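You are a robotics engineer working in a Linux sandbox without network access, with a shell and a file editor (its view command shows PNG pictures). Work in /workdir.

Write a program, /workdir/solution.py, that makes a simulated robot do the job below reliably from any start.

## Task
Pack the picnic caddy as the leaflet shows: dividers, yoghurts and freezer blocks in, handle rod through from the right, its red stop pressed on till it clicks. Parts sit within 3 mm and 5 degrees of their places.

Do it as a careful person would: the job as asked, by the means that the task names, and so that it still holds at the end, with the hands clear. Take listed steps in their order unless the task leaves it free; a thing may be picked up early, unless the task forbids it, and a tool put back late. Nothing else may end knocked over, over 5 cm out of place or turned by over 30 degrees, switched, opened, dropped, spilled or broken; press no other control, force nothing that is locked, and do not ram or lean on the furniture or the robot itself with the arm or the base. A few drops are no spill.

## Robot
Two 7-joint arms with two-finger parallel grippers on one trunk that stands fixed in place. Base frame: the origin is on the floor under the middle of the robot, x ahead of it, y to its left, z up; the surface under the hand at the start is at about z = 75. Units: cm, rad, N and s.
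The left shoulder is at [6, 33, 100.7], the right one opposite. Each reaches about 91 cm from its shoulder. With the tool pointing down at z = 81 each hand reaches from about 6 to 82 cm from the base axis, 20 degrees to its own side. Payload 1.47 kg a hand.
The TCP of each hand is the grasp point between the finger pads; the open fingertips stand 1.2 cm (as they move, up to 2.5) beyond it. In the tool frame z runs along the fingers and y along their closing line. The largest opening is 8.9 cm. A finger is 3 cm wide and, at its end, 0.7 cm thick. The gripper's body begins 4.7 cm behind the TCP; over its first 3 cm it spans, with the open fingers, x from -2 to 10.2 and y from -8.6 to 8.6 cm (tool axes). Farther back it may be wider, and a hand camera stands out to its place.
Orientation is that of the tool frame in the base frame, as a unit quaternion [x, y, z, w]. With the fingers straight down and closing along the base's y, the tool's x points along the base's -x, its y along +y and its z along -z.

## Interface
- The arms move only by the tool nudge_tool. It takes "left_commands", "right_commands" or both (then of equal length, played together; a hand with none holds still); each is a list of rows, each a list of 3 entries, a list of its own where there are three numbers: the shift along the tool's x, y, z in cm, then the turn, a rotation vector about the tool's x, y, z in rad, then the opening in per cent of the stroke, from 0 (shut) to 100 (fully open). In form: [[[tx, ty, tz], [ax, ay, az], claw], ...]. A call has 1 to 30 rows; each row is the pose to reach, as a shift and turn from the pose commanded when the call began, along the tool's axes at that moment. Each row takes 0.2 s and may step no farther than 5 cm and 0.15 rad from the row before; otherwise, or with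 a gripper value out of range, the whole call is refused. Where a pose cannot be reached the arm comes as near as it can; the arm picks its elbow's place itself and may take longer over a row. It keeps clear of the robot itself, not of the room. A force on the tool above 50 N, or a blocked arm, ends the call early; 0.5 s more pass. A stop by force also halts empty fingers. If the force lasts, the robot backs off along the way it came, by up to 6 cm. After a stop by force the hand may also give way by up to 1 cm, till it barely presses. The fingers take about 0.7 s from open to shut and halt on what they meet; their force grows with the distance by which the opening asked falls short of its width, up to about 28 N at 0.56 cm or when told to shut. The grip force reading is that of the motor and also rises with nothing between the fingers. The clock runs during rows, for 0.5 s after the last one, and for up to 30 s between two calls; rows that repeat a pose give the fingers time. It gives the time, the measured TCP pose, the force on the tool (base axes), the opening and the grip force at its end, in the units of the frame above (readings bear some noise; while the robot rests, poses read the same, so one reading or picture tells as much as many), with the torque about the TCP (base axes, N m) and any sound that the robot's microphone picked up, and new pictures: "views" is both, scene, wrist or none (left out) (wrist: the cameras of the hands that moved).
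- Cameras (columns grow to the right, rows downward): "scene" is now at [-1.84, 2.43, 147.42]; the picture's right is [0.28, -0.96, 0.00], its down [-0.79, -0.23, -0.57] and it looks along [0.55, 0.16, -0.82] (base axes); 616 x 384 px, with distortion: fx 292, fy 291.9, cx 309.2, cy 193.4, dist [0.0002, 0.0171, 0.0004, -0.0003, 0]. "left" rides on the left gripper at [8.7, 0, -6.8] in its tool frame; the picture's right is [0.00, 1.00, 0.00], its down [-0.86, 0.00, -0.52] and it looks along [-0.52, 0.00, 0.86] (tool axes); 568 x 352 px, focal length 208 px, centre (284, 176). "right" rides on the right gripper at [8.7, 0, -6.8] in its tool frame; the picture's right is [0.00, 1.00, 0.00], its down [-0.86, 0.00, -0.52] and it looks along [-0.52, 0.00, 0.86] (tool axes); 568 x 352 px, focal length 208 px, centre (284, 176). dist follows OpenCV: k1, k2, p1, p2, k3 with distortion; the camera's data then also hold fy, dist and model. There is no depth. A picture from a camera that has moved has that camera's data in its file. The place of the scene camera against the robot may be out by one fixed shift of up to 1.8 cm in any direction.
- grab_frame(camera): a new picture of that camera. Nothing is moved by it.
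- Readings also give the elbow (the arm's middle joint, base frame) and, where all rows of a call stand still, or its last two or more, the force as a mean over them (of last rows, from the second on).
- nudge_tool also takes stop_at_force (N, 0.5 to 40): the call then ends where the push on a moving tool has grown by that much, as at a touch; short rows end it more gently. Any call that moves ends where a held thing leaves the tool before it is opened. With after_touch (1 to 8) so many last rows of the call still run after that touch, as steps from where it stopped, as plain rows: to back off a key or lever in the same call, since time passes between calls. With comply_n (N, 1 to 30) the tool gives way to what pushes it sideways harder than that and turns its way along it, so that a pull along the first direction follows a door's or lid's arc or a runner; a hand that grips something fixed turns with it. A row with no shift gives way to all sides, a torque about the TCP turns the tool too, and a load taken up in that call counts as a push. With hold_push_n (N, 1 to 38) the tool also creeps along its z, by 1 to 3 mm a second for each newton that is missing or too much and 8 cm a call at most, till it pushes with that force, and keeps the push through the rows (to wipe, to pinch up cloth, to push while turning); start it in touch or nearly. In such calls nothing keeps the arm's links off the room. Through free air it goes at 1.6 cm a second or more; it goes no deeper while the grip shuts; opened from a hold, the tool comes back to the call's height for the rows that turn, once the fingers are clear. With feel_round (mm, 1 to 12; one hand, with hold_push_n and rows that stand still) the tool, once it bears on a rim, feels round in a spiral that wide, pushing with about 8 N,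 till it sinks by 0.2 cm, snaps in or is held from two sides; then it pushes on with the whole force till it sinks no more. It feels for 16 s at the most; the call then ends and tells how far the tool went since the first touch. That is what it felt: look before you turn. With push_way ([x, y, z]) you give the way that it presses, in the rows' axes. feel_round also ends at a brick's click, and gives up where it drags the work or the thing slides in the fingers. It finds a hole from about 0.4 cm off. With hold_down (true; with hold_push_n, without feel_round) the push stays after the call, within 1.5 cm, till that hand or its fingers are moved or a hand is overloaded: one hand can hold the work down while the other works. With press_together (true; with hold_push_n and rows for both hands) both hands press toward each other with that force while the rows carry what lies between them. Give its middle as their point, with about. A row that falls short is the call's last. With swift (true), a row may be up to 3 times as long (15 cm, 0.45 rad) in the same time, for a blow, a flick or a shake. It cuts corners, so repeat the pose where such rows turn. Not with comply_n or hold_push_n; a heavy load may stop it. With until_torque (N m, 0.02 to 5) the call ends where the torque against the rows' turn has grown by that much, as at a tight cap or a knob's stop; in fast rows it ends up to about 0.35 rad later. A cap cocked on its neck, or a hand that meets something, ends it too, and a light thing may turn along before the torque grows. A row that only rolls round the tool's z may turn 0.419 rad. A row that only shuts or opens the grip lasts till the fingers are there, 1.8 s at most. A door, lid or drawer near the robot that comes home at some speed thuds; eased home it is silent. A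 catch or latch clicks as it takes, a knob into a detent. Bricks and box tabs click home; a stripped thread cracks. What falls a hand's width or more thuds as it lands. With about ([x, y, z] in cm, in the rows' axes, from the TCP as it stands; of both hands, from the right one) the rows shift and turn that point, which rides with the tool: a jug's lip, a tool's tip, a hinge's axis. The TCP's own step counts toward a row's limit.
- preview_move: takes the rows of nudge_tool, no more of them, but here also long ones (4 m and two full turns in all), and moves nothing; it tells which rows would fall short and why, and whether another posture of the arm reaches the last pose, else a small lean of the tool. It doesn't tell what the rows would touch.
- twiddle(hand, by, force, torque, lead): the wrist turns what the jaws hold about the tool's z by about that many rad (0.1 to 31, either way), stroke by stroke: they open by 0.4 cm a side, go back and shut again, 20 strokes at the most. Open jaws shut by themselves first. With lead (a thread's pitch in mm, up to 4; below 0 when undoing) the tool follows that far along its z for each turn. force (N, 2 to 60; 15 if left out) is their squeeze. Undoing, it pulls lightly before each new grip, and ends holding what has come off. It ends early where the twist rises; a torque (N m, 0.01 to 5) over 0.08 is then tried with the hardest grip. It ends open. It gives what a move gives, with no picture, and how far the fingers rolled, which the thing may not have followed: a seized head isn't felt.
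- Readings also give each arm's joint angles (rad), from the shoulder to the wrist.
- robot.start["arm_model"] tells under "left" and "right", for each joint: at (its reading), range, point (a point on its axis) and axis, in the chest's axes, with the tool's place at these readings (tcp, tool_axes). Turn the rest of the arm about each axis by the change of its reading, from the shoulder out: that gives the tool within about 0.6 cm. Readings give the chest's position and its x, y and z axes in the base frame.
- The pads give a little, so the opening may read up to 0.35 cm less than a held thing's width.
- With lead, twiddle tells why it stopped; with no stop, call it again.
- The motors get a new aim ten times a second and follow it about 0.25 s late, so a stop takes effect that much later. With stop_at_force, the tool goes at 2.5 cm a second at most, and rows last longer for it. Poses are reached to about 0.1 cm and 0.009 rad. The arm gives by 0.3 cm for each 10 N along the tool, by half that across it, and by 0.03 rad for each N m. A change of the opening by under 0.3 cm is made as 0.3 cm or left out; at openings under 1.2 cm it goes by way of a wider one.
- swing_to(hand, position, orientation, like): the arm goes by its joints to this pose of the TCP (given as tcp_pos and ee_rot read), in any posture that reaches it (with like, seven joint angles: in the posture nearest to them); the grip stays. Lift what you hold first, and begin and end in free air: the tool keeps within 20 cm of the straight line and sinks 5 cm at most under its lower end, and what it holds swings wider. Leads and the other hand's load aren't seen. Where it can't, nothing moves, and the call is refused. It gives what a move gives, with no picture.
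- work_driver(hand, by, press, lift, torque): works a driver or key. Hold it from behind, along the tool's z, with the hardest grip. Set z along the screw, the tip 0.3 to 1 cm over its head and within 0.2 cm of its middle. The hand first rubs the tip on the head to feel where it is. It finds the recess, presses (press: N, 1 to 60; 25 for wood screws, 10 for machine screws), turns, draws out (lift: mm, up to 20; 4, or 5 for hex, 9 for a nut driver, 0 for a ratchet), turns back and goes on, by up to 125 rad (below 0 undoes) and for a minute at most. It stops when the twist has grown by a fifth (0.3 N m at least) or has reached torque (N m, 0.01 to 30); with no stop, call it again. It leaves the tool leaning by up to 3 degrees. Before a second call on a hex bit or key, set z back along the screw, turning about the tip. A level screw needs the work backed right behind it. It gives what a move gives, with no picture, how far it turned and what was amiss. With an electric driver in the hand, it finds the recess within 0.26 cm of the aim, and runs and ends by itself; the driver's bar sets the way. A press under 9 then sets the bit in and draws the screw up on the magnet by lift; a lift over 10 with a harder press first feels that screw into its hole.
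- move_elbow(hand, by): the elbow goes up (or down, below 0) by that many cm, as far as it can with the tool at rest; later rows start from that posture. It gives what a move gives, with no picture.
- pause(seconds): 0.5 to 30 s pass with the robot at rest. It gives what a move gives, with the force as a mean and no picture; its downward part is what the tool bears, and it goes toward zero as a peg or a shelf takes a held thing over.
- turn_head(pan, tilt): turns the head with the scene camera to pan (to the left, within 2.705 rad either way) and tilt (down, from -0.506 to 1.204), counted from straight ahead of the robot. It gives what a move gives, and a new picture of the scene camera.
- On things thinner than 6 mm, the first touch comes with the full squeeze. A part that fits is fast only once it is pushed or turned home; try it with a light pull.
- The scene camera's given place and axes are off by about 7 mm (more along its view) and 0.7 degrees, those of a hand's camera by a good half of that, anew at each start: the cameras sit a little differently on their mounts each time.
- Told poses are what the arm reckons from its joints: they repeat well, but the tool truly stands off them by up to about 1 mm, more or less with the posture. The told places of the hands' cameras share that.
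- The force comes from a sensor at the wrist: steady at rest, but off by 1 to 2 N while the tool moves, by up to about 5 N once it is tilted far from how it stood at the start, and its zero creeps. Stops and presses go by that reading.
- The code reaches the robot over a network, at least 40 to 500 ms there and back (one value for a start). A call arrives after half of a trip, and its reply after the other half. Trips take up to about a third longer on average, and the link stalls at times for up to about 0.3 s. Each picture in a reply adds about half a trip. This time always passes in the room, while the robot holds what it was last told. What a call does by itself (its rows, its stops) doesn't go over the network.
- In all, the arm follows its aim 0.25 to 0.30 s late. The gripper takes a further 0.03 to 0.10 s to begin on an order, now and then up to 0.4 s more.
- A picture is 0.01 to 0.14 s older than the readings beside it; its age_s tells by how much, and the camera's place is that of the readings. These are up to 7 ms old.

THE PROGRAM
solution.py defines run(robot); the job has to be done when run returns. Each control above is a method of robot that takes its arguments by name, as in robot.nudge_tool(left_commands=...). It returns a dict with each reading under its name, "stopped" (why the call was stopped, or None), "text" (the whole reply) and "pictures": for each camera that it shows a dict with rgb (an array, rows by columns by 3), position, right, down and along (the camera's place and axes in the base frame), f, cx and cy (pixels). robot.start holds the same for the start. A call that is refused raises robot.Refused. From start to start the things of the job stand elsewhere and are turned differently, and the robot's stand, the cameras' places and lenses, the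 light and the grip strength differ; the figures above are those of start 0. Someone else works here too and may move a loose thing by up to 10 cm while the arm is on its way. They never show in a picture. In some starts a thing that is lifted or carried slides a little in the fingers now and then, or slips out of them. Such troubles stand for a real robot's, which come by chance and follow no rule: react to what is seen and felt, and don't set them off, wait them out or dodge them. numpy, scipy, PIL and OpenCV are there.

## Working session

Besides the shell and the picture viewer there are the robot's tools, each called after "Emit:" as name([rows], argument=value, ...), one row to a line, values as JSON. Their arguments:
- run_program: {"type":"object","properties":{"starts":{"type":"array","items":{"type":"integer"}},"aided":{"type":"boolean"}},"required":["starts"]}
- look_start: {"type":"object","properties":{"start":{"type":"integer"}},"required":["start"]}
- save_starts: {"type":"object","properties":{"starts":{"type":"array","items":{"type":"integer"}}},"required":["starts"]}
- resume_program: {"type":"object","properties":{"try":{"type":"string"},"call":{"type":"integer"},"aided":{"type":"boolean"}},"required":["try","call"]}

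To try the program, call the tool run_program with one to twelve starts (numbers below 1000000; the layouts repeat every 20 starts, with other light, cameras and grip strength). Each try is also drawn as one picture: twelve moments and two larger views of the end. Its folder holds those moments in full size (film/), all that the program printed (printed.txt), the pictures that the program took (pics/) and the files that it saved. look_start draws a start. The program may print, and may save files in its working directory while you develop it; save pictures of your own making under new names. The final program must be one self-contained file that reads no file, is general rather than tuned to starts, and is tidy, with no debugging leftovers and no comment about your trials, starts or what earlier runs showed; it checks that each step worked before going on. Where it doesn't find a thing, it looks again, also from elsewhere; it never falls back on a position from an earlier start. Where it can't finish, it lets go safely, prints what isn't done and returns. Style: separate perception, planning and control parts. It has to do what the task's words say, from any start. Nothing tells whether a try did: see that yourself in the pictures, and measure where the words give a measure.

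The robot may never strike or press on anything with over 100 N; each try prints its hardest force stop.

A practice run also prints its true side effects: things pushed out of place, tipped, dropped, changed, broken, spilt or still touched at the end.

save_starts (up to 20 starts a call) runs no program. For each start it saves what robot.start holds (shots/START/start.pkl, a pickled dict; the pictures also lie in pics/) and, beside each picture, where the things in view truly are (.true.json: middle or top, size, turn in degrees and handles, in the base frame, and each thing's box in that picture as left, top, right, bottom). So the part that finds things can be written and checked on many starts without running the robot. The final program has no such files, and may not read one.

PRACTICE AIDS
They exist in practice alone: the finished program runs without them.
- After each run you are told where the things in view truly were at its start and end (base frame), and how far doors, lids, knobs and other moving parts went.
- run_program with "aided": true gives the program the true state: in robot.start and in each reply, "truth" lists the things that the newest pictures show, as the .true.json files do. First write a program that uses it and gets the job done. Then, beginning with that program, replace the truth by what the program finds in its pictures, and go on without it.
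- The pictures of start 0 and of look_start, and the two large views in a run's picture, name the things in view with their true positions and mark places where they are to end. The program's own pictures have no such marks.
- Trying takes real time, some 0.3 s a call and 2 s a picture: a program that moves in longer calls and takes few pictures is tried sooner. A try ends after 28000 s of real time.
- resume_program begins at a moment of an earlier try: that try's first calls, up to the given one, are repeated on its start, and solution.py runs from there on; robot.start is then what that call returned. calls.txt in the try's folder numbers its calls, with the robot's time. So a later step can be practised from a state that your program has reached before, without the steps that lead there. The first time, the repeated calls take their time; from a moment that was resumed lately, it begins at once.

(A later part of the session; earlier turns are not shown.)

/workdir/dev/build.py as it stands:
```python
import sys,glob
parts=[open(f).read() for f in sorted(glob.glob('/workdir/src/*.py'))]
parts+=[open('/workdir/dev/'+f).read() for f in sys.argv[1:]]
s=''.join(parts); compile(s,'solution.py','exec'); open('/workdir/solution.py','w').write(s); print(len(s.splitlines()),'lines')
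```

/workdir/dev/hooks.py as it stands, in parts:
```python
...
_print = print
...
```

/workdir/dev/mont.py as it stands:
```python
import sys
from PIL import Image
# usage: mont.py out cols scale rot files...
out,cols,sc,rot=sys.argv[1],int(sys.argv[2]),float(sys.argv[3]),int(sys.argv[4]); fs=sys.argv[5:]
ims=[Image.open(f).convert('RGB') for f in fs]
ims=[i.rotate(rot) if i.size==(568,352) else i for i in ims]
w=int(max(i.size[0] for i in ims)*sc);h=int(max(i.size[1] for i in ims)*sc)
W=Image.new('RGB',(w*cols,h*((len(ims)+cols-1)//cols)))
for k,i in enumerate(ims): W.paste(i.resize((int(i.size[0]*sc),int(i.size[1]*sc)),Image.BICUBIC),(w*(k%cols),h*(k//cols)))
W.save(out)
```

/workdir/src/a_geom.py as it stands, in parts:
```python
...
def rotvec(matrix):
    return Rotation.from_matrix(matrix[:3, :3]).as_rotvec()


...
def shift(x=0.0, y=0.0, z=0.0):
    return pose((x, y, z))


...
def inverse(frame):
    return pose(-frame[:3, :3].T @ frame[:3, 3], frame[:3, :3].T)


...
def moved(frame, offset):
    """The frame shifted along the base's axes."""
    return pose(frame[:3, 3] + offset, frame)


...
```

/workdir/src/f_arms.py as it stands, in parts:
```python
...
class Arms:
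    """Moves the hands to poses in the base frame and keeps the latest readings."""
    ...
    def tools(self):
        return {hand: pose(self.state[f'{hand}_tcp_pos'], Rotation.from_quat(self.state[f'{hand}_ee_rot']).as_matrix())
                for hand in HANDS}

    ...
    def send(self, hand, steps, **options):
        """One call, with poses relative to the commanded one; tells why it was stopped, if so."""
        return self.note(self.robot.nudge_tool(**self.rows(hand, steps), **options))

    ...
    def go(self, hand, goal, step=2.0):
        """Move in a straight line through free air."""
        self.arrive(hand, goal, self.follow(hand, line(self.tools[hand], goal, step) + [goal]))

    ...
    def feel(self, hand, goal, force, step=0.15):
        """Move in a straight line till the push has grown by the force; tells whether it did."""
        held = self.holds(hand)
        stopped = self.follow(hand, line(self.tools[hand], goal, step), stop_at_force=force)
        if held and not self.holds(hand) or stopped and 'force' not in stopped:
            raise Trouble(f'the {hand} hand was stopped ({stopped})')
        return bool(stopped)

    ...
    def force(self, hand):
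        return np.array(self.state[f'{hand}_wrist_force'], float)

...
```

Emit:
run_program(starts=[0,2,5,14], aided=true)

```text
start 0: the program ran to its end; ended at 230 s after 149 calls; force stops 0; side effects: pc cross c is still touched; picture: runs/012_start0/film.png
truly, at the start (base frame, cm): wooden picnic caddy middle [45.5, 18.0, 82.8], turned 130.0 degrees; short divider middle [42.7, 58.4, 77.8], turned -90.0 degrees; short divider middle [42.7, 43.6, 77.8], turned -90.0 degrees; short divider middle [37.7, 58.4, 77.8], turned -90.0 degrees; long divider middle [47.5, 51.0, 77.8], turned -90.0 degrees; handle rod middle [32.3, 51.0, 77.0], turned -74.0 degrees; sealed grape yoghurt middle [43.0, -1.2, 80.3], turned -89.0 degrees; sealed grape yoghurt middle [43.2, -8.8, 80.3], turned -89.0 degrees; sealed grape yoghurt middle [43.4, -16.4, 80.3], turned -89.0 degrees; blue freezer block middle [43.5, -24.0, 80.2], turned -89.0 degrees; sealed orange yoghurt middle [33.8, -1.4, 80.3], turned -89.0 degrees; sealed orange yoghurt middle [34.0, -9.0, 80.3], turned -89.0 degrees; sealed orange yoghurt middle [34.2, -16.6, 80.3], turned -89.0 degrees; blue freezer block middle [34.3, -24.2, 80.2], turned -89.0 degrees; red end stop middle [37.3, 43.6, 76.3], turned -90.0 degrees; blue ice cream ball middle [61.3, -7.0, 77.9], turned -10.0 degrees
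truly, at the end (base frame, cm): wooden picnic caddy middle [45.5, 18.5, 82.8], turned -91.0 degrees; short divider middle [45.5, 18.4, 78.1], turned -2.0 degrees; short divider middle [45.6, 24.2, 78.1], turned -1.0 degrees; short divider middle [45.5, 12.8, 88.8], turned 178.0 degrees; long divider middle [47.5, 51.0, 77.8], turned -90.0 degrees; handle rod middle [32.3, 51.0, 77.0], turned -162.0 degrees; sealed grape yoghurt middle [43.0, -1.2, 80.3], turned -89.0 degrees; sealed grape yoghurt middle [43.2, -8.8, 80.3], turned -89.0 degrees; sealed grape yoghurt middle [43.4, -16.4, 80.3], turned -89.0 degrees; blue freezer block middle [43.5, -24.0, 80.2], turned -89.0 degrees; sealed orange yoghurt middle [33.8, -1.4, 80.3], turned -89.0 degrees; sealed orange yoghurt middle [34.0, -9.0, 80.3], turned -89.0 degrees; sealed orange yoghurt middle [34.2, -16.6, 80.3], turned -89.0 degrees; blue freezer block middle [34.3, -24.2, 80.2], turned -89.0 degrees; red end stop middle [37.3, 43.6, 76.3], turned -90.0 degrees; right caddy tray middle [38.7, -12.7, 75.6], turned -89.0 degrees
[136] put in the short divider: it does not go into its grooves
o
    while steps and self.attempt(*steps[0]):
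                    ~~~~~~~~~~~~^^^^^^^^^^^
  File "solution.py", line 1836, in g
    r = f(self, *a, **k)
  File "solution.py", line 1500, in attempt
    self.recover()
    ~~~~~~~~~~~~^^
  File "solution.py", line 1836, in g
    r = f(self, *a, **k)
  File "solution.py", line 1532, in recover
    self.search()
    ~~~~~~~~~~~^^
  File "solution.py", line 1543, in search
    table.add_missing(views)
    ~~~~~~~~~~~~~~~~~^^^^^^^
  File "solution.py", line 864, in add_missing
    for part in find(kind, views, self.area(37, 13, 17), self.bodies, count, fallen):
                ~~~~^^^^^^^^^^^^^^^^^^^^^^^^^^^^^^^^^^^^^^^^^^^^^^^^^^^^^^^^^^^^^^^^
  File "solution.py", line 719, in find
    if merit > 0.85 and len(found) < count and not overlap(body, known + found):
                                                   ~~~~~~~^^^^^^^^^^^^^^^^^^^^^
  File "solution.py", line 690, in overlap
    return any(np.mean(other.shape.depth(apply(inverse(other.at()) @ body.at(), points)) < 0) > 0.06
               for other in others if other.kind != 'tray' or body.kind == 'tray')
  File "solution.py", line 690, in <genexpr>
    return any(np.mean(other.shape.depth(apply(inverse(other.at()) @ body.at(), points)) < 0) > 0.06
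                                                       ~~~~~~~~^^
  File "solution.py", line 397, in at
    return tools[self.carrier] @ self.pose
           ~~~~~^^^^^^^^^^^^^^
TypeError: 'NoneType' object is not subscriptable

calls 149 clock 230

start 2: the program ran to its end; ended at 604 s after 291 calls; force stops 0; side effects: none; picture: runs/012_start2/film.png
truly, at the start (base frame, cm): wooden picnic caddy middle [60.6, 9.9, 82.8], turned -88.0 degrees; short divider middle [56.7, 48.9, 77.8], turned -93.0 degrees; short divider middle [56.0, 34.1, 77.8], turned -93.0 degrees; short divider middle [51.7, 49.1, 77.8], turned -93.0 degrees; long divider middle [61.1, 41.2, 77.8], turned -93.0 degrees; handle rod middle [45.9, 42.0, 77.0], turned -77.0 degrees; sealed grape yoghurt middle [57.7, -11.0, 80.3], turned -87.0 degrees; sealed grape yoghurt middle [58.1, -18.5, 80.3], turned -87.0 degrees; sealed grape yoghurt middle [58.4, -26.1, 80.3], turned -87.0 degrees; blue freezer block middle [58.8, -33.7, 80.2], turned -87.0 degrees; sealed orange yoghurt middle [48.5, -11.4, 80.3], turned -87.0 degrees; sealed orange yoghurt middle [48.9, -19.0, 80.3], turned -87.0 degrees; sealed orange yoghurt middle [49.2, -26.6, 80.3], turned -87.0 degrees; blue freezer block middle [49.6, -34.2, 80.2], turned -87.0 degrees; red end stop middle [50.6, 34.3, 76.3], turned -93.0 degrees; right caddy tray middle [53.6, -22.6, 75.6], turned -87.0 degrees
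truly, at the end (base frame, cm): wooden picnic caddy middle [60.5, 10.0, 82.8], turned -88.0 degrees; short divider middle [60.5, 10.0, 78.1], turned 2.0 degrees; short divider middle [60.3, 15.6, 78.1], turned 2.0 degrees; short divider middle [60.6, 4.2, 78.1], turned 2.0 degrees; long divider middle [60.5, 9.9, 78.1], turned 92.0 degrees; handle rod middle [45.9, 42.0, 77.0], turned -136.0 degrees; sealed grape yoghurt middle [63.1, 18.5, 80.6], turned -88.0 degrees; sealed grape yoghurt middle [63.5, 7.1, 80.6], turned -89.0 degrees; sealed grape yoghurt middle [63.6, 1.5, 80.6], turned -88.0 degrees; blue freezer block middle [57.7, 7.0, 80.5], turned -88.0 degrees; sealed orange yoghurt middle [57.5, 18.5, 80.6], turned -89.0 degrees; sealed orange yoghurt middle [48.9, -19.0, 80.3], turned -87.0 degrees; sealed orange yoghurt middle [49.2, -26.6, 80.3], turned -87.0 degrees; blue freezer block middle [63.2, 12.9, 80.5], turned -88.0 degrees; red end stop middle [50.6, 34.3, 76.3], turned -93.0 degrees; left caddy tray middle [53.1, 41.6, 75.9], turned -93.0 degrees
[260] put in the orange yoghurt: the arms are in each other's way
[266] put in the orange yoghurt: the arms are in each other's way
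[272] put in the orange yoghurt: the arms are in each other's way
[278] put in the orange yoghurt: the arms are in each other's way
[284] put in the orange yoghurt: the arms are in each other's way
[290] put in the orange yoghurt: the arms are in each other's way
[291] Not done: put in the orange yoghurt; put in the orange yoghurt; check the packing; thread the rod; press the stop on
calls 291 clock 604

start 5: the program ran to its end; ended at 718 s after 332 calls; force stops 0; side effects: pc rod is still touched; picture: runs/012_start5/film.png
truly, at the start (base frame, cm): wooden picnic caddy middle [49.0, 0.0, 82.8], turned -95.0 degrees; short divider middle [41.8, 38.0, 77.8], turned -90.0 degrees; short divider middle [41.8, 23.2, 77.8], turned -90.0 degrees; short divider middle [36.8, 38.0, 77.8], turned -90.0 degrees; long divider middle [46.6, 30.6, 77.8], turned -90.0 degrees; handle rod middle [31.4, 30.6, 77.0], turned -74.0 degrees; sealed grape yoghurt middle [42.4, -18.9, 80.3], turned -88.0 degrees; sealed grape yoghurt middle [42.7, -26.5, 80.3], turned -88.0 degrees; sealed grape yoghurt middle [43.0, -34.1, 80.3], turned -88.0 degrees; blue freezer block middle [43.3, -41.7, 80.2], turned -88.0 degrees; sealed orange yoghurt middle [33.2, -19.2, 80.3], turned -88.0 degrees; sealed orange yoghurt middle [33.5, -26.8, 80.3], turned -88.0 degrees; sealed orange yoghurt middle [33.8, -34.4, 80.3], turned -88.0 degrees; blue freezer block middle [34.1, -42.0, 80.2], turned -88.0 degrees; red end stop middle [36.4, 23.2, 76.3], turned -90.0 degrees; right caddy tray middle [38.3, -30.5, 75.6], turned -88.0 degrees
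truly, at the end (base frame, cm): wooden picnic caddy middle [49.0, 0.3, 82.8], turned -95.0 degrees; short divider middle [49.0, 0.3, 78.1], turned -5.0 degrees; short divider middle [49.5, 6.0, 78.1], turned -5.0 degrees; short divider middle [48.5, -5.4, 78.1], turned -5.0 degrees; long divider middle [49.0, 0.3, 78.1], turned -95.0 degrees; handle rod middle [46.8, -25.8, 93.6], turned -89.0 degrees; sealed grape yoghurt middle [51.7, -2.8, 80.6], turned -96.0 degrees; sealed grape yoghurt middle [52.7, 8.6, 80.6], turned -96.0 degrees; sealed grape yoghurt middle [51.1, -8.5, 80.6], turned -96.0 degrees; blue freezer block middle [52.2, 2.8, 80.5], turned -95.0 degrees; sealed orange yoghurt middle [47.0, 9.1, 80.6], turned -96.0 degrees; sealed orange yoghurt middle [46.4, 3.3, 80.6], turned -96.0 degrees; sealed orange yoghurt middle [45.5, -8.0, 80.6], turned -95.0 degrees; blue freezer block middle [46.0, -2.3, 80.5], turned -95.0 degrees; red end stop middle [36.3, 23.3, 76.3], turned -90.0 degrees; bar spoon middle [52.5, -36.0, 75.4], turned 88.0 degrees
[314] thread the rod: its tip does not go through the hole
[319] thread the rod: no rod was found
o
    while steps and self.attempt(*steps[0]):
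                    ~~~~~~~~~~~~^^^^^^^^^^^
  File "solution.py", line 1836, in g
    r = f(self, *a, **k)
  File "solution.py", line 1500, in attempt
    self.recover()
    ~~~~~~~~~~~~^^
  File "solution.py", line 1836, in g
    r = f(self, *a, **k)
  File "solution.py", line 1532, in recover
    self.search()
    ~~~~~~~~~~~^^
  File "solution.py", line 1543, in search
    table.add_missing(views)
    ~~~~~~~~~~~~~~~~~^^^^^^^
  File "solution.py", line 864, in add_missing
    for part in find(kind, views, self.area(37, 13, 17), self.bodies, count, fallen):
                ~~~~^^^^^^^^^^^^^^^^^^^^^^^^^^^^^^^^^^^^^^^^^^^^^^^^^^^^^^^^^^^^^^^^
  File "solution.py", line 719, in find
    if merit > 0.85 and len(found) < count and not overlap(body, known + found):
                                                   ~~~~~~~^^^^^^^^^^^^^^^^^^^^^
  File "solution.py", line 690, in overlap
    return any(np.mean(other.shape.depth(apply(inverse(other.at()) @ body.at(), points)) < 0) > 0.06
               for other in others if other.kind != 'tray' or body.kind == 'tray')
  File "solution.py", line 690, in <genexpr>
    return any(np.mean(other.shape.depth(apply(inverse(other.at()) @ body.at(), points)) < 0) > 0.06
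                                                       ~~~~~~~~^^
  File "solution.py", line 397, in at
    return tools[self.carrier] @ self.pose
           ~~~~~^^^^^^^^^^^^^^
TypeError: 'NoneType' object is not subscriptable

calls 332 clock 718

start 14: the program ran to its end; ended at 129 s after 75 calls; force stops 0; side effects: pc cross a is still touched; picture: runs/012_start14/film.png
truly, at the start (base frame, cm): wooden picnic caddy middle [39.8, 7.1, 82.8], turned -90.0 degrees; short divider middle [35.8, 44.9, 77.8], turned -87.0 degrees; short divider middle [36.4, 30.1, 77.8], turned -87.0 degrees; short divider middle [30.8, 44.7, 77.8], turned -87.0 degrees; long divider middle [40.9, 37.7, 77.8], turned -87.0 degrees; handle rod middle [25.7, 37.1, 77.0], turned -72.0 degrees; sealed grape yoghurt middle [38.2, -12.7, 80.3], turned -92.0 degrees; sealed grape yoghurt middle [38.0, -20.3, 80.3], turned -92.0 degrees; sealed grape yoghurt middle [37.7, -27.9, 80.3], turned -92.0 degrees; blue freezer block middle [37.5, -35.5, 80.2], turned -92.0 degrees; sealed orange yoghurt middle [29.0, -12.4, 80.3], turned -92.0 degrees; sealed orange yoghurt middle [28.8, -20.0, 80.3], turned -92.0 degrees; sealed orange yoghurt middle [28.5, -27.6, 80.3], turned -92.0 degrees; blue freezer block middle [28.3, -35.2, 80.2], turned -92.0 degrees; red end stop middle [31.1, 29.9, 76.3], turned -87.0 degrees; caddy leaflet middle [65.5, 5.5, 88.3], turned -90.0 degrees
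truly, at the end (base frame, cm): wooden picnic caddy middle [39.9, 7.1, 82.8], turned -90.0 degrees; short divider middle [39.9, 12.8, 89.0], turned 0.0 degrees; short divider middle [36.4, 30.1, 77.8], turned -87.0 degrees; short divider middle [30.8, 44.7, 77.8], turned -87.0 degrees; long divider middle [40.9, 37.7, 77.8], turned -87.0 degrees; handle rod middle [25.7, 37.1, 77.0], turned -29.0 degrees; sealed grape yoghurt middle [38.2, -12.7, 80.3], turned -92.0 degrees; sealed grape yoghurt middle [38.0, -20.3, 80.3], turned -92.0 degrees; sealed grape yoghurt middle [37.7, -27.9, 80.3], turned -92.0 degrees; blue freezer block middle [37.5, -35.5, 80.2], turned -92.0 degrees; sealed orange yoghurt middle [29.0, -12.4, 80.3], turned -92.0 degrees; sealed orange yoghurt middle [28.8, -20.0, 80.3], turned -92.0 degrees; sealed orange yoghurt middle [28.5, -27.6, 80.3], turned -92.0 degrees; blue freezer block middle [28.3, -35.2, 80.2], turned -92.0 degrees; red end stop middle [31.0, 29.9, 76.3], turned -87.0 degrees; right caddy tray middle [33.2, -23.9, 75.6], turned -92.0 degrees
[62] put in the short divider: it does not go into its grooves
o
    while steps and self.attempt(*steps[0]):
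                    ~~~~~~~~~~~~^^^^^^^^^^^
  File "solution.py", line 1836, in g
    r = f(self, *a, **k)
  File "solution.py", line 1500, in attempt
    self.recover()
    ~~~~~~~~~~~~^^
  File "solution.py", line 1836, in g
    r = f(self, *a, **k)
  File "solution.py", line 1532, in recover
    self.search()
    ~~~~~~~~~~~^^
  File "solution.py", line 1543, in search
    table.add_missing(views)
    ~~~~~~~~~~~~~~~~~^^^^^^^
  File "solution.py", line 864, in add_missing
    for part in find(kind, views, self.area(37, 13, 17), self.bodies, count, fallen):
                ~~~~^^^^^^^^^^^^^^^^^^^^^^^^^^^^^^^^^^^^^^^^^^^^^^^^^^^^^^^^^^^^^^^^
  File "solution.py", line 719, in find
    if merit > 0.85 and len(found) < count and not overlap(body, known + found):
                                                   ~~~~~~~^^^^^^^^^^^^^^^^^^^^^
  File "solution.py", line 690, in overlap
    return any(np.mean(other.shape.depth(apply(inverse(other.at()) @ body.at(), points)) < 0) > 0.06
               for other in others if other.kind != 'tray' or body.kind == 'tray')
  File "solution.py", line 690, in <genexpr>
    return any(np.mean(other.shape.depth(apply(inverse(other.at()) @ body.at(), points)) < 0) > 0.06
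                                                       ~~~~~~~~^^
  File "solution.py", line 397, in at
    return tools[self.carrier] @ self.pose
           ~~~~~^^^^^^^^^^^^^^
TypeError: 'NoneType' object is not subscriptable

calls 75 clock 129
```

```bash
cd /workdir && cut -c1-260 runs/012_start14/notes.txt | head -60; echo; sed -n 18,50p runs/012_start14/log.txt | cut -c1-170
```

```text
0 0 STEP find the kit
27 50 calibrated [] caddy [39.83  7.09] -90 | caddy err[ 0.03 -0.01  0.06] tilt 0 | freeze err[ 0.07 -0.03  0.02] tilt 0 | freeze err[ 0.03 -0.   -0.  ] tilt 0 | grape  err[ 0.01 -0.04  0.03] tilt 0 | grape  err[ 0.04 -0.05  0.03] tilt 0 | grape  err[ 0.07 -0.
27 50 STEP turn the label to the front
27 50 STEP put in the short divider
27 50   plan short divider 0.78 left [35.72 44.97 77.85] yaw 93 open 2.2 0.1s
30 67   see l | short divider s0.95 d0.12/0.0 err[-0.05 -0.04  0.05] tilt 0
32 70   feel left 7 False short [ 0.02 -0.03 -0.02] [ 0.5  0.1 -0.1]
33 72   grip left short divider asked 0 got 0.47 26.1
39 86   see l+r | caddy s0.98 d0.08/0.1 err[0.1  0.03 0.06] tilt 0 | short divider@l s0.99 d0.04/0.6 err[0.02 0.03 0.04] tilt 0
40 89   feel left 6 False short [0.01 0.05 0.01] [-0.2  0.2 -0.2]
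42 89   see l+r | caddy s0.98 d0.02/0.1 err[0.11 0.02 0.07] tilt 0 | short divider@l s0.96 d0.06/0.1 err[ 0.   -0.02  0.  ] tilt 1
45 91   see l+r | caddy s0.97 d0.01/0.0 err[0.1  0.03 0.07] tilt 0 | short divider@l s0.98 d0.04/0.2 err[0.06 0.03 0.  ] tilt 0
48 92   see l+r | caddy s0.98 d0.01/0.0 err[0.09 0.02 0.07] tilt 0 | short divider@l s0.96 d0.02/0.1 err[0.09 0.04 0.02] tilt 1
49 95   feel left 5 True short [ 0.   -0.02  4.94] [-0.2  0.1  0.2]
52 96   see l+r | caddy s0.98 d0.00/0.0 err[0.09 0.02 0.07] tilt 0 | short divider@l s0.99 d0.04/0.1 err[0.05 0.04 0.03] tilt 1
53 98   feel left 5 True short [ 0.05 -0.03  4.91] [0.  0.3 0.1]
56 100   see l+r | caddy s0.98 d0.02/0.1 err[0.01 0.02 0.08] tilt 0 | short divider@l s0.96 d0.02/0.1 err[-0.01  0.03 -0.05] tilt 1
57 102   feel left 5 True short [-0.01  0.    4.89] [-0.2  0.3 -0.1]
60 103   see l+r | caddy s0.98 d0.02/0.0 err[0.03 0.03 0.07] tilt 0 | short divider@l s0.97 d0.03/0.0 err[ 0.09  0.04 -0.01] tilt 1
61 106   feel left 5 True short [ 0.03 -0.01  4.91] [-0.1  0.1 -0.1]
62 107 PRINT put in the short divider: it does not go into its grooves
62 107 RECOVER
67 110   see s+l+r | caddy s0.94 d0.02/0.0 err[0.05 0.03 0.06] tilt 0
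67 110   see s+l+r | freezer block s0.95 d0.05/0.8 err[ 0.1  -0.07  0.02] tilt 0 | freezer block s0.99 d0.03/0.7 err[ 0.06 -0.02 -0.01] tilt 0 | grape yoghurt s0.12 d0.00/0.0 err[ 0.01 -0.04  0.03] tilt 0 | grape yoghurt s0.41 d0.00/0.0 err[ 0.04 -0.05  0.03] 
67 110 FORGET grape yoghurt [ 38.01 -20.34  80.33]
67 110 FORGET grape yoghurt [ 38.24 -12.75  80.33]
67 110 FORGET orange yoghurt [ 28.83 -20.08  80.34]
75 129   see r+r+r+r | caddy s0.94 d0.10/0.0 err[-0.05 -0.    0.06] tilt 0
75 129   see r+r+r+r | freezer block s0.93 d0.06/0.4 err[ 0.04 -0.05 -0.  ] tilt 0 | freezer block s0.94 d0.05/0.5 err[ 0.01 -0.04 -0.02] tilt 0 | grape yoghurt s0.89 d0.05/0.1 err[ 0.06 -0.07  0.02] tilt 0 | orange yoghurt s0.95 d0.10/0.0 err[ 0.14 -0.06  0.0

31 nudge_tool 68.4 {} ('L', 2, [35.76, 44.87, 83.44], [0.5, 39.4, 129.28], -1.595, 2.18, [-0.1, 0.3, 0.0]) 
32 nudge_tool 70.5 {'stop_at_force': 7} ('L', 7, [35.76, 44.83, 80.84], [3.4, 38.59, 129.81], -1.641, 2.18, [0.5, 0.1, -0.1]) 
33 nudge_tool 71.7 {} ('L', 2, [35.75, 44.83, 80.85], [3.4, 38.59, 129.81], -1.641, 0.47, [0.2, 0.1, -0.1]) 
34 nudge_tool 73.4 {} ('L', 5, [35.76, 44.82, 83.38], [0.5, 39.71, 129.2], -1.59, 0.47, [-0.1, 0.2, -0.6]) 
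35 nudge_tool 78.7 {} ('L', 23, [39.86, 12.74, 91.95], [5.3, 32.61, 130.5], 0.517, 0.47, [0.1, 0.3, -0.2]) 
36 nudge_tool 82.9 {} ('R', 17, [31.17, -8.62, 100.64], [-1.29, -46.01, 126.51], -1.721, 8.89, [-0.2, -0.1, -0.3]) 
37 nudge_tool 85.8 {} ('R', 11, [26.0, 4.7, 98.62], [3.29, -39.8, 129.51], -2.098, 8.89, [0.2, -0.3, -0.1]) 
40 nudge_tool 89.1 {'stop_at_force': 6} ('L', 10, [39.88, 12.88, 87.17], [7.31, 31.71, 130.41], 0.543, 0.47, [-0.2, 0.2, -0.2]) 
43 nudge_tool 90.8 {} ('L', 2, [39.85, 12.76, 86.34], [7.79, 31.49, 130.4], 0.531, 0.47, [0.2, 0.2, -0.2]) 
46 nudge_tool 92.5 {} ('L', 2, [39.86, 12.86, 86.26], [7.79, 31.49, 130.4], 0.546, 0.47, [0.1, 0.0, -0.3]) 
49 nudge_tool 94.7 {'stop_at_force': 5} ('L', 30, [39.86, 12.84, 85.71], [8.1, 31.3, 130.28], 0.548, 0.47, [-0.2, 0.1, 0.2]) STOP
50 nudge_tool 96.0 {} ('L', 3, [39.85, 12.86, 86.28], [7.81, 31.51, 130.4], 0.546, 0.47, [0.1, 0.1, -0.3]) 
53 nudge_tool 98.5 {'stop_at_force': 5} ('L', 30, [39.9, 12.83, 85.69], [8.09, 31.29, 130.3], 0.548, 0.47, [0.0, 0.3, 0.1]) STOP
54 nudge_tool 99.8 {} ('L', 3, [39.88, 12.84, 86.3], [7.81, 31.5, 130.4], 0.545, 0.47, [-0.2, 0.3, -0.4]) 
57 nudge_tool 102.2 {'stop_at_force': 5} ('L', 30, [39.87, 12.84, 85.67], [8.21, 31.3, 130.32], 0.548, 0.47, [-0.2, 0.3, -0.1]) STOP
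58 nudge_tool 103.4 {} ('L', 3, [39.86, 12.84, 86.34], [7.7, 31.5, 130.39], 0.545, 0.47, [0.0, 0.2, -0.4]) 
61 nudge_tool 105.9 {'stop_at_force': 5} ('L', 30, [39.89, 12.83, 85.69], [8.19, 31.3, 130.3], 0.546, 0.47, [-0.1, 0.1, -0.1]) STOP
62 nudge_tool 107.2 {} ('L', 3, [39.87, 12.86, 86.39], [7.68, 31.51, 130.4], 0.545, 0.47, [0.4, 0.6, -0.2]) 
63 nudge_tool 108.6 {} ('L', 4, [39.93, 12.8, 92.08], [5.0, 32.7, 130.4], 0.525, 0.47, [0.1, 0.3, -0.1]) 
64 nudge_tool 109.7 {} ('R', 2, [26.0, 4.69, 98.62], [3.29, -39.8, 129.51], -2.096, 8.89, [0.0, -0.2, 0.2]) 
68 nudge_tool 115.6 {} ('R', 19, [41.98, -20.32, 99.04], [2.0, -39.9, 129.38], -1.948, 8.89, [0.0, 0.0, 0.1]) 
70 nudge_tool 120.1 {} ('R', 18, [42.05, -20.37, 98.99], [3.01, -36.3, 130.09], -0.635, 8.89, [0.2, 0.3, 0.2]) 
72 nudge_tool 124.6 {} ('R', 18, [42.03, -20.34, 98.98], [5.71, -33.79, 130.49], 0.757, 8.89, [-0.3, -0.3, 0.1]) 
74 nudge_tool 128.7 {} ('R', 16, [41.92, -20.37, 99.02], [2.11, -33.8, 130.2], 2.253, 8.89, [-0.1, -0.1, 0.1]) 
```

```bash
cd /workdir && python dev/mont.py m0.png 2 0.8 0 runs/012_start14/o0059.jpg runs/012_start14/o0060.jpg; grep -a "feel left 5\|feel left 12\|STEP put in the.*div" runs/012_start{0,2,5}/notes.txt | cut -c1-150 | awk 'BEGIN{FS="/"}{print $2 $3}' | head -60
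```

```text
012_start0notes.txt:36 80   feel left 5 False short [-0.04  0.01  0.01] [ 0.1 -0.2 -3.9]
012_start0notes.txt:41 85 STEP put in the short divider
012_start0notes.txt:65 125   feel left 5 True short [0.06 0.04 0.4 ] [ 0.   0.2 -0.1]
012_start0notes.txt:69 128 STEP put in the short divider
012_start0notes.txt:88 162   feel left 5 True short [0.07 0.   0.47] [0.1 0.  0.4]
012_start0notes.txt:92 165 STEP put in the short divider
012_start0notes.txt:117 197   feel left 5 True short [0.07 0.06 5.04] [ 0.5 -0.1 -0.3]
012_start0notes.txt:121 200   feel left 5 True short [-0.04 -0.05  5.04] [-0.2  0.2  0.1]
012_start0notes.txt:131 207   feel left 5 True short [-0.01 -0.06  5.06] [ 0.6  0.2 -0.7]
012_start0notes.txt:135 210   feel left 5 True short [ 0.03 -0.01  4.93] [ 0.   0.1 -0.3]
012_start2notes.txt:25 52 STEP put in the short divider
012_start2notes.txt:49 110   feel left 5 True short [ 0.02 -0.01  0.43] [0.  0.  0.1]
012_start2notes.txt:53 114 STEP put in the short divider
012_start2notes.txt:72 154   feel left 5 True short [ 0.07 -0.01  0.42] [-0.3  0.5  0.8]
012_start2notes.txt:76 157 STEP put in the short divider
012_start2notes.txt:98 200   feel left 5 True short [ 0.03 -0.04  0.48] [-0.4  0.4  0.1]
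012_start2notes.txt:102 204 STEP put in the long divider
012_start2notes.txt:125 250   feel left 5 True short [ 0.03 -0.02  0.42] [ 0.   0.2 -0.7]
012_start2notes.txt:156 319   feel left 5 False short [-0.01  0.02  0.01] [ 0.1  0.5 -2.2]
012_start2notes.txt:189 394   feel left 5 False short [-0.02  0.01  0.09] [ 0.1  0.3 -1.6]
012_start2notes.txt:220 469   feel left 5 False short [ 0.04  0.01 -0.  ] [ 0.2  0.  -1.8]
012_start2notes.txt:255 550   feel left 5 False short [ 0.05 -0.05  0.07] [ 0.   0.1 -2. ]
012_start5notes.txt:25 56 STEP put in the short divider
012_start5notes.txt:45 109   feel left 5 True short [0.09 0.   0.41] [ 0.2 -0.2  0.3]
012_start5notes.txt:49 112 STEP put in the short divider
012_start5notes.txt:70 164   feel left 5 True short [0.06 0.03 0.39] [0.1 0.1 0.7]
012_start5notes.txt:74 168 STEP put in the short divider
012_start5notes.txt:96 212   feel left 5 True short [ 0.08 -0.07  0.46] [-0.1  0.   0.4]
012_start5notes.txt:100 216 STEP put in the long divider
012_start5notes.txt:119 258   feel left 5 True short [0.01 0.   0.56] [0.  0.  0.5]
012_start5notes.txt:218 487   feel left 5 False short [0.01 0.   0.06] [-0.2  0.4 -1.3]
```

View /workdir/m0.png

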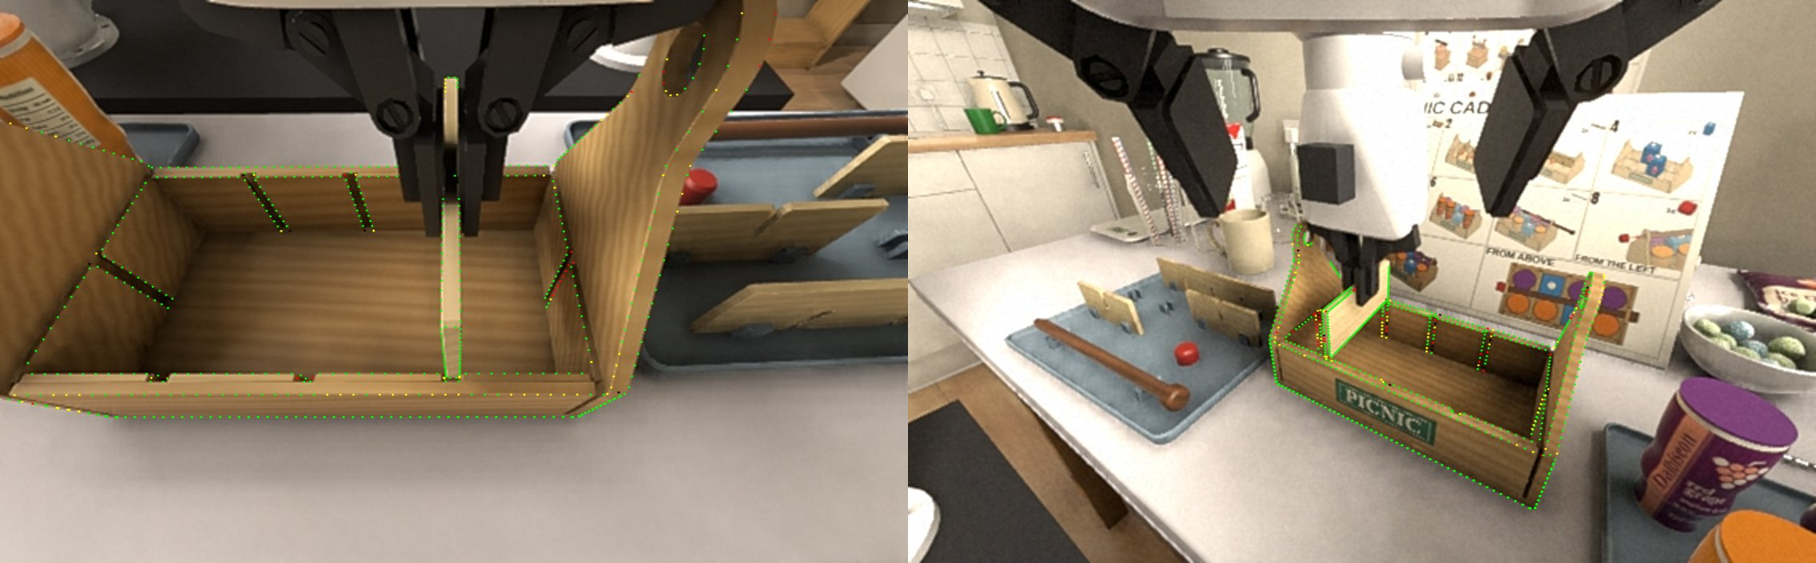

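```bash
cd /workdir && cat > dev/r3.py <<'EOF'

def run(robot):
    arms = Arms(robot); arms.asked['left'] = 0
    a = arms.tools['left']; print0 = _print
    print0(a[:3, 3], robot.start['clock'])
    arms.send('left', [np.eye(4)] * 2, hold_push_n=10, feel_round=3)
    print0((arms.tools['left'] - a)[:3, 3], np.degrees(rotvec(inverse(a) @ arms.tools['left'])), arms.state['clock'], arms.state['left_wrist_force'], arms.state['stopped'])
    print0([l for l in arms.state['text'].splitlines() if not l.startswith(('left', 'right', 'chest', 'head', 'clock'))], [k for k in arms.state if not k.startswith(('left', 'right', 'chest', 'head', 'clock'))])
    r = robot.grab_frame(camera='left')
    print0([(t['name'], t['centre'], t['tilt']) for t in r['truth'] if 'caddy' in t['name'] or 'short' in t['name']])
EOF
python dev/build.py hooks.py r3.py; sed -n 47,50p runs/012_start14/calls.txt | cut -c1-120; sed -n 115,118p runs/012_start0/calls.txt | cut -c1-120
```

```text
1872 lines
47 92.6 s grab_frame
48 92.8 s grab_frame
49 94.7 s nudge_tool
50 96.0 s nudge_tool
115 193.8 s grab_frame
116 195.1 s nudge_tool
117 196.9 s nudge_tool
118 197.9 s nudge_tool
```

Emit:
resume_program(try="012_start14", call=49, aided=true)

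```text
start 14: the program ran to its end; ended at 100 s after 2 calls; force stops 0; side effects: pc cross a is still touched; picture: runs/013_start14/film.png
truly, at the start (base frame, cm): wooden picnic caddy middle [39.8, 7.1, 82.8], turned -90.0 degrees; short divider middle [35.8, 44.9, 77.8], turned -87.0 degrees; short divider middle [36.4, 30.1, 77.8], turned -87.0 degrees; short divider middle [30.8, 44.7, 77.8], turned -87.0 degrees; long divider middle [40.9, 37.7, 77.8], turned -87.0 degrees; handle rod middle [25.7, 37.1, 77.0], turned -72.0 degrees; sealed grape yoghurt middle [38.2, -12.7, 80.3], turned -92.0 degrees; sealed grape yoghurt middle [38.0, -20.3, 80.3], turned -92.0 degrees; sealed grape yoghurt middle [37.7, -27.9, 80.3], turned -92.0 degrees; blue freezer block middle [37.5, -35.5, 80.2], turned -92.0 degrees; sealed orange yoghurt middle [29.0, -12.4, 80.3], turned -92.0 degrees; sealed orange yoghurt middle [28.8, -20.0, 80.3], turned -92.0 degrees; sealed orange yoghurt middle [28.5, -27.6, 80.3], turned -92.0 degrees; blue freezer block middle [28.3, -35.2, 80.2], turned -92.0 degrees; red end stop middle [31.1, 29.9, 76.3], turned -87.0 degrees; caddy leaflet middle [65.5, 5.5, 88.3], turned -90.0 degrees
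truly, at the end (base frame, cm): wooden picnic caddy middle [39.8, 7.1, 82.8], turned -90.0 degrees; short divider middle [39.8, 12.8, 78.1], turned 0.0 degrees; short divider middle [36.4, 30.1, 77.8], turned -87.0 degrees; short divider middle [30.8, 44.7, 77.8], turned -87.0 degrees; long divider middle [40.9, 37.7, 77.8], turned -87.0 degrees; handle rod middle [25.7, 37.1, 77.0], turned -29.0 degrees; sealed grape yoghurt middle [38.2, -12.7, 80.3], turned -92.0 degrees; sealed grape yoghurt middle [38.0, -20.3, 80.3], turned -92.0 degrees; sealed grape yoghurt middle [37.7, -27.9, 80.3], turned -92.0 degrees; blue freezer block middle [37.5, -35.5, 80.2], turned -92.0 degrees; sealed orange yoghurt middle [29.0, -12.4, 80.3], turned -92.0 degrees; sealed orange yoghurt middle [28.5, -27.6, 80.3], turned -92.0 degrees; blue freezer block middle [28.3, -35.2, 80.2], turned -92.0 degrees; red end stop middle [31.0, 29.9, 76.3], turned -87.0 degrees; caddy leaflet middle [65.5, 5.5, 88.3], turned -90.0 degrees; left caddy tray middle [32.9, 37.4, 75.9], turned -87.0 degrees
[39.86 12.84 85.73] 94.7
[ 0.04  0.01 -4.61] [-0.11 -1.03  0.  ] 99.4 [-0.2, 0.6, 1.4] stopped in row 2 (left hand): it sank and bears again, or is held from two sides; the commanded pose is now the measured one
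['the left tool went since the first touch: [0.01, 0.05, -4.51]', 'stopped in row 2 (left hand): it sank and bears again, or is held from two sides; the commanded pose is now the measured one'] ['stopped', 'text', 'the left tool went since the first touch', 'stopped in row 2 (left hand)', 'truth', 'pictures']
[('wooden picnic caddy', [39.8, 7.1, 82.8], 0), ('short divider', [39.8, 12.8, 78.1], 0), ('short divider', [36.4, 30.1, 77.8], 0), ('short divider', [30.8, 44.7, 77.8], 0), ('caddy leaflet', [65.5, 5.5, 88.3], 0)]
```

Emit:
resume_program(try="012_start0", call=117, aided=true)

```text
start 0: the program ran to its end; ended at 200 s after 2 calls; force stops 0; side effects: pc cross c is still touched; picture: runs/014_start0/film.png
truly, at the start (base frame, cm): wooden picnic caddy middle [45.5, 18.0, 82.8], turned 130.0 degrees; short divider middle [42.7, 58.4, 77.8], turned -90.0 degrees; short divider middle [42.7, 43.6, 77.8], turned -90.0 degrees; short divider middle [37.7, 58.4, 77.8], turned -90.0 degrees; long divider middle [47.5, 51.0, 77.8], turned -90.0 degrees; handle rod middle [32.3, 51.0, 77.0], turned -74.0 degrees; sealed grape yoghurt middle [43.0, -1.2, 80.3], turned -89.0 degrees; sealed grape yoghurt middle [43.2, -8.8, 80.3], turned -89.0 degrees; sealed grape yoghurt middle [43.4, -16.4, 80.3], turned -89.0 degrees; blue freezer block middle [43.5, -24.0, 80.2], turned -89.0 degrees; sealed orange yoghurt middle [33.8, -1.4, 80.3], turned -89.0 degrees; sealed orange yoghurt middle [34.0, -9.0, 80.3], turned -89.0 degrees; sealed orange yoghurt middle [34.2, -16.6, 80.3], turned -89.0 degrees; blue freezer block middle [34.3, -24.2, 80.2], turned -89.0 degrees; red end stop middle [37.3, 43.6, 76.3], turned -90.0 degrees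; blue ice cream ball middle [61.3, -7.0, 77.9], turned -10.0 degrees
truly, at the end (base frame, cm): wooden picnic caddy middle [45.7, 18.4, 82.8], turned -91.0 degrees; short divider middle [45.7, 18.4, 78.1], turned -1.0 degrees; short divider middle [45.8, 24.1, 78.1], turned -1.0 degrees; short divider middle [45.6, 12.8, 81.2], turned 179.0 degrees; long divider middle [47.5, 51.0, 77.8], turned -90.0 degrees; handle rod middle [32.3, 51.0, 77.0], turned -162.0 degrees; sealed grape yoghurt middle [43.0, -1.2, 80.3], turned -89.0 degrees; sealed grape yoghurt middle [43.2, -8.8, 80.3], turned -89.0 degrees; sealed grape yoghurt middle [43.4, -16.4, 80.3], turned -89.0 degrees; blue freezer block middle [43.5, -24.0, 80.2], turned -89.0 degrees; sealed orange yoghurt middle [33.8, -1.4, 80.3], turned -89.0 degrees; sealed orange yoghurt middle [34.0, -9.0, 80.3], turned -89.0 degrees; sealed orange yoghurt middle [34.2, -16.6, 80.3], turned -89.0 degrees; blue freezer block middle [34.3, -24.2, 80.2], turned -89.0 degrees; red end stop middle [37.3, 43.6, 76.3], turned -90.0 degrees; caddy leaflet middle [70.5, 20.5, 88.3], turned -90.0 degrees
[45.31 12.8  85.32] 196.9
[-0.13 -0.03 -1.26] [-0.28  2.99 -0.83] 200.3 [0.2, 0.1, 0.1] stopped in row 2 (left hand): it sank and bears again, or is held from two sides; the commanded pose is now the measured one
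['the left tool went since the first touch: [-0.13, -0.01, -1.17]', 'stopped in row 2 (left hand): it sank and bears again, or is held from two sides; the commanded pose is now the measured one'] ['stopped', 'text', 'the left tool went since the first touch', 'stopped in row 2 (left hand)', 'truth', 'pictures']
[('wooden picnic caddy', [45.7, 18.4, 82.8], 0), ('short divider', [45.7, 18.4, 78.1], 0), ('short divider', [45.8, 24.1, 78.1], 0), ('short divider', [45.6, 12.8, 81.2], 17)]
```

```bash
cd /workdir && cat > dev/r3.py <<'EOF'

def run(robot):
    arms = Arms(robot); arms.asked['left'] = 0
    a = arms.tools['left']; top = moved(a, 0.6 * Z)
    arms.go('left', top); t0 = np.array(arms.state['left_torque'])
    for lat in (0, 0.12, -0.12, 0.24):
        out = []
        for al in (-0.24, -0.16, -0.08, 0, 0.08, 0.16, 0.24) if lat == 0 else (-0.16, 0, 0.16):
            p = top @ shift(al, lat); arms.go('left', p)
            hit = arms.feel('left', p @ shift(z=1.1), 3, 0.1)
            q = inverse(top) @ arms.tools['left']; tq = ''
            if hit:
                arms.send('left', [shift(z=0.1), shift(z=0.1)])
                tq = f"f{arms.force('left')[2]:.1f} t{(np.array(arms.state['left_torque']) - t0) @ a[:3, :3]}"
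            _print(lat, al, q[:3, 3], 'HIT' if hit else 'in', tq)
            arms.go('left', p)
    r = robot.grab_frame(camera='left')
    _print([(t['name'], t['centre'], t['tilt']) for t in r['truth'] if 'picnic' in t['name'] or 'short' in t['name']])
EOF
python dev/build.py hooks.py r3.py
```

```text
1880 lines
```

Emit:
resume_program(try="012_start0", call=117, aided=true)

```text
start 0: the program ran to its end; ended at 285 s after 66 calls; force stops 0; side effects: pc cross c is still touched; picture: runs/015_start0/film.png
truly, at the start (base frame, cm): wooden picnic caddy middle [45.5, 18.0, 82.8], turned 130.0 degrees; short divider middle [42.7, 58.4, 77.8], turned -90.0 degrees; short divider middle [42.7, 43.6, 77.8], turned -90.0 degrees; short divider middle [37.7, 58.4, 77.8], turned -90.0 degrees; long divider middle [47.5, 51.0, 77.8], turned -90.0 degrees; handle rod middle [32.3, 51.0, 77.0], turned -74.0 degrees; sealed grape yoghurt middle [43.0, -1.2, 80.3], turned -89.0 degrees; sealed grape yoghurt middle [43.2, -8.8, 80.3], turned -89.0 degrees; sealed grape yoghurt middle [43.4, -16.4, 80.3], turned -89.0 degrees; blue freezer block middle [43.5, -24.0, 80.2], turned -89.0 degrees; sealed orange yoghurt middle [33.8, -1.4, 80.3], turned -89.0 degrees; sealed orange yoghurt middle [34.0, -9.0, 80.3], turned -89.0 degrees; sealed orange yoghurt middle [34.2, -16.6, 80.3], turned -89.0 degrees; blue freezer block middle [34.3, -24.2, 80.2], turned -89.0 degrees; red end stop middle [37.3, 43.6, 76.3], turned -90.0 degrees; blue ice cream ball middle [61.3, -7.0, 77.9], turned -10.0 degrees
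truly, at the end (base frame, cm): wooden picnic caddy middle [45.4, 18.4, 82.8], turned -92.0 degrees; short divider middle [45.4, 18.4, 78.1], turned -2.0 degrees; short divider middle [45.6, 24.2, 78.1], turned -2.0 degrees; short divider middle [45.7, 12.7, 82.9], turned 179.0 degrees; long divider middle [47.5, 51.0, 77.8], turned -90.0 degrees; handle rod middle [32.3, 51.0, 77.0], turned -162.0 degrees; sealed grape yoghurt middle [43.0, -1.2, 80.3], turned -89.0 degrees; sealed grape yoghurt middle [43.2, -8.8, 80.3], turned -89.0 degrees; sealed grape yoghurt middle [43.4, -16.4, 80.3], turned -89.0 degrees; blue freezer block middle [43.5, -24.0, 80.2], turned -89.0 degrees; sealed orange yoghurt middle [33.8, -1.4, 80.3], turned -89.0 degrees; sealed orange yoghurt middle [34.0, -9.0, 80.3], turned -89.0 degrees; sealed orange yoghurt middle [34.2, -16.6, 80.3], turned -89.0 degrees; blue freezer block middle [34.3, -24.2, 80.2], turned -89.0 degrees; red end stop middle [37.3, 43.6, 76.3], turned -90.0 degrees; caddy leaflet middle [70.5, 20.5, 88.3], turned -90.0 degrees
0 -0.24 [-0.24  0.03  0.6 ] HIT f1.6 t[ 0.05  0.15 -0.02]
0 -0.16 [-0.13 -0.    0.61] HIT f1.2 t[ 0.06  0.12 -0.01]
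0 -0.08 [-0.14  0.02  0.57] HIT f2.0 t[0.04 0.11 0.03]
0 0 [-0.02 -0.03  0.58] HIT f1.5 t[ 0.04  0.12 -0.02]
0 0.08 [ 0.05 -0.04  0.65] HIT f1.4 t[ 0.04  0.17 -0.01]
0 0.16 [0.17 0.05 0.62] HIT f1.5 t[ 0.03  0.12 -0.01]
0 0.24 [0.26 0.06 0.63] HIT f1.3 t[0.05 0.15 0.  ]
0.12 -0.16 [-0.16  0.08  0.64] HIT f1.9 t[ 0.07  0.16 -0.01]
0.12 0 [-0.01  0.11  0.66] HIT f1.4 t[ 0.07  0.14 -0.  ]
0.12 0.16 [0.15 0.14 0.64] HIT f1.5 t[0.02 0.14 0.  ]
-0.12 -0.16 [-0.19 -0.17  0.62] HIT f1.2 t[ 0.03  0.1  -0.01]
-0.12 0 [ 0.02 -0.1   0.66] HIT f1.6 t[ 0.06  0.11 -0.01]
-0.12 0.16 [ 0.15 -0.11  0.67] HIT f0.9 t[ 0.01  0.14 -0.  ]
0.24 -0.16 [-0.09  0.26  0.66] HIT f1.3 t[ 0.06  0.16 -0.01]
0.24 0 [-0.04  0.24  0.71] HIT f1.6 t[ 0.05  0.12 -0.02]
0.24 0.16 [0.13 0.31 0.67] HIT f1.5 t[ 0.05  0.12 -0.01]
[('wooden picnic caddy', [45.4, 18.4, 82.8], 0), ('short divider', [45.4, 18.4, 78.1], 0), ('short divider', [45.6, 24.2, 78.1], 0), ('short divider', [45.7, 12.7, 82.9], 6)]
```

```bash
cd /workdir && awk '$1>=92 && $1<=136' runs/012_start0/notes.txt | cut -c1-210; python dev/mont.py m0.png 2 0.8 0 runs/012_start0/o0114.jpg runs/012_start0/o0115.jpg
```

```text
92 165   see l+r | caddy s0.98 d0.04/0.0 err[0.09 0.02 0.12] tilt 0 | short divider s0.89 d0.09/0.2 err[ 0.   -0.    0.07] tilt 0
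92 165 STEP put in the short divider
92 165   plan short divider 0.65 left [37.73 58.55 77.8 ] yaw -90 open 2.2 0.0s
95 173   see l | short divider s1.00 d0.09/0.2 err[0.03 0.06 0.  ] tilt 0
97 176   feel left 7 False short [ 0.   -0.04 -0.07] [ 0.1 -0.2 -0.3]
98 177   grip left short divider asked 0 got 0.48 26.5
103 186   see l+r | caddy s0.99 d0.02/0.0 err[0.11 0.04 0.11] tilt 0 | short divider@l s0.97 d0.09/0.5 err[ 0.11 -0.01  0.13] tilt 0
104 189   feel left 6 False short [-0.02  0.07  0.03] [ 0.1  0.  -0.6]
106 189   see l+r | caddy s0.98 d0.02/0.1 err[0.11 0.05 0.11] tilt 0 | short divider@l s0.96 d0.08/0.7 err[0.13 0.07 0.05] tilt 0
109 191   see l+r | caddy s0.99 d0.01/0.0 err[0.11 0.06 0.11] tilt 0 | short divider@l s0.98 d0.12/1.5 err[0.05 0.04 0.1 ] tilt 0
112 192   see l+r | caddy s0.98 d0.01/0.0 err[0.11 0.05 0.11] tilt 0 | short divider@l s0.88 d0.10/1.7 err[0.1  0.05 0.29] tilt 2
115 194   see l+r | caddy s0.98 d0.01/0.0 err[0.12 0.05 0.12] tilt 0 | short divider@l s0.86 d0.16/1.1 err[0.02 0.01 0.42] tilt 4
117 197   feel left 5 True short [0.07 0.06 5.04] [ 0.5 -0.1 -0.3]
120 198   see l+r | caddy s0.97 d0.07/0.2 err[0.1  0.01 0.12] tilt 0 | short divider@l s0.82 d0.04/0.8 err[0.01 0.01 0.44] tilt 5
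121 200   feel left 5 True short [-0.04 -0.05  5.04] [-0.2  0.2  0.1]
124 201   see l+r | caddy s0.99 d0.01/0.0 err[0.1  0.02 0.12] tilt 0 | short divider@l s0.75 d0.05/0.7 err[-0.07 -0.03  0.42] tilt 5
127 203   see l+r | caddy s0.98 d0.02/0.1 err[0.1  0.01 0.12] tilt 0 | short divider@l s0.85 d0.03/0.1 err[ 0.04 -0.06  0.38] tilt 5
130 204   see l+r | caddy s0.98 d0.01/0.0 err[0.1  0.02 0.12] tilt 0 | short divider@l s0.78 d0.05/0.5 err[-0.04 -0.07  0.44] tilt 5
131 207   feel left 5 True short [-0.01 -0.06  5.06] [ 0.6  0.2 -0.7]
134 208   see l+r | caddy s0.98 d0.02/0.1 err[0.09 0.01 0.12] tilt 0 | short divider@l s0.78 d0.07/1.3 err[ 0.02 -0.01  0.37] tilt 6
135 210   feel left 5 True short [ 0.03 -0.01  4.93] [ 0.   0.1 -0.3]
136 211 PRINT put in the short divider: it does not go into its grooves
136 211 RECOVER
```

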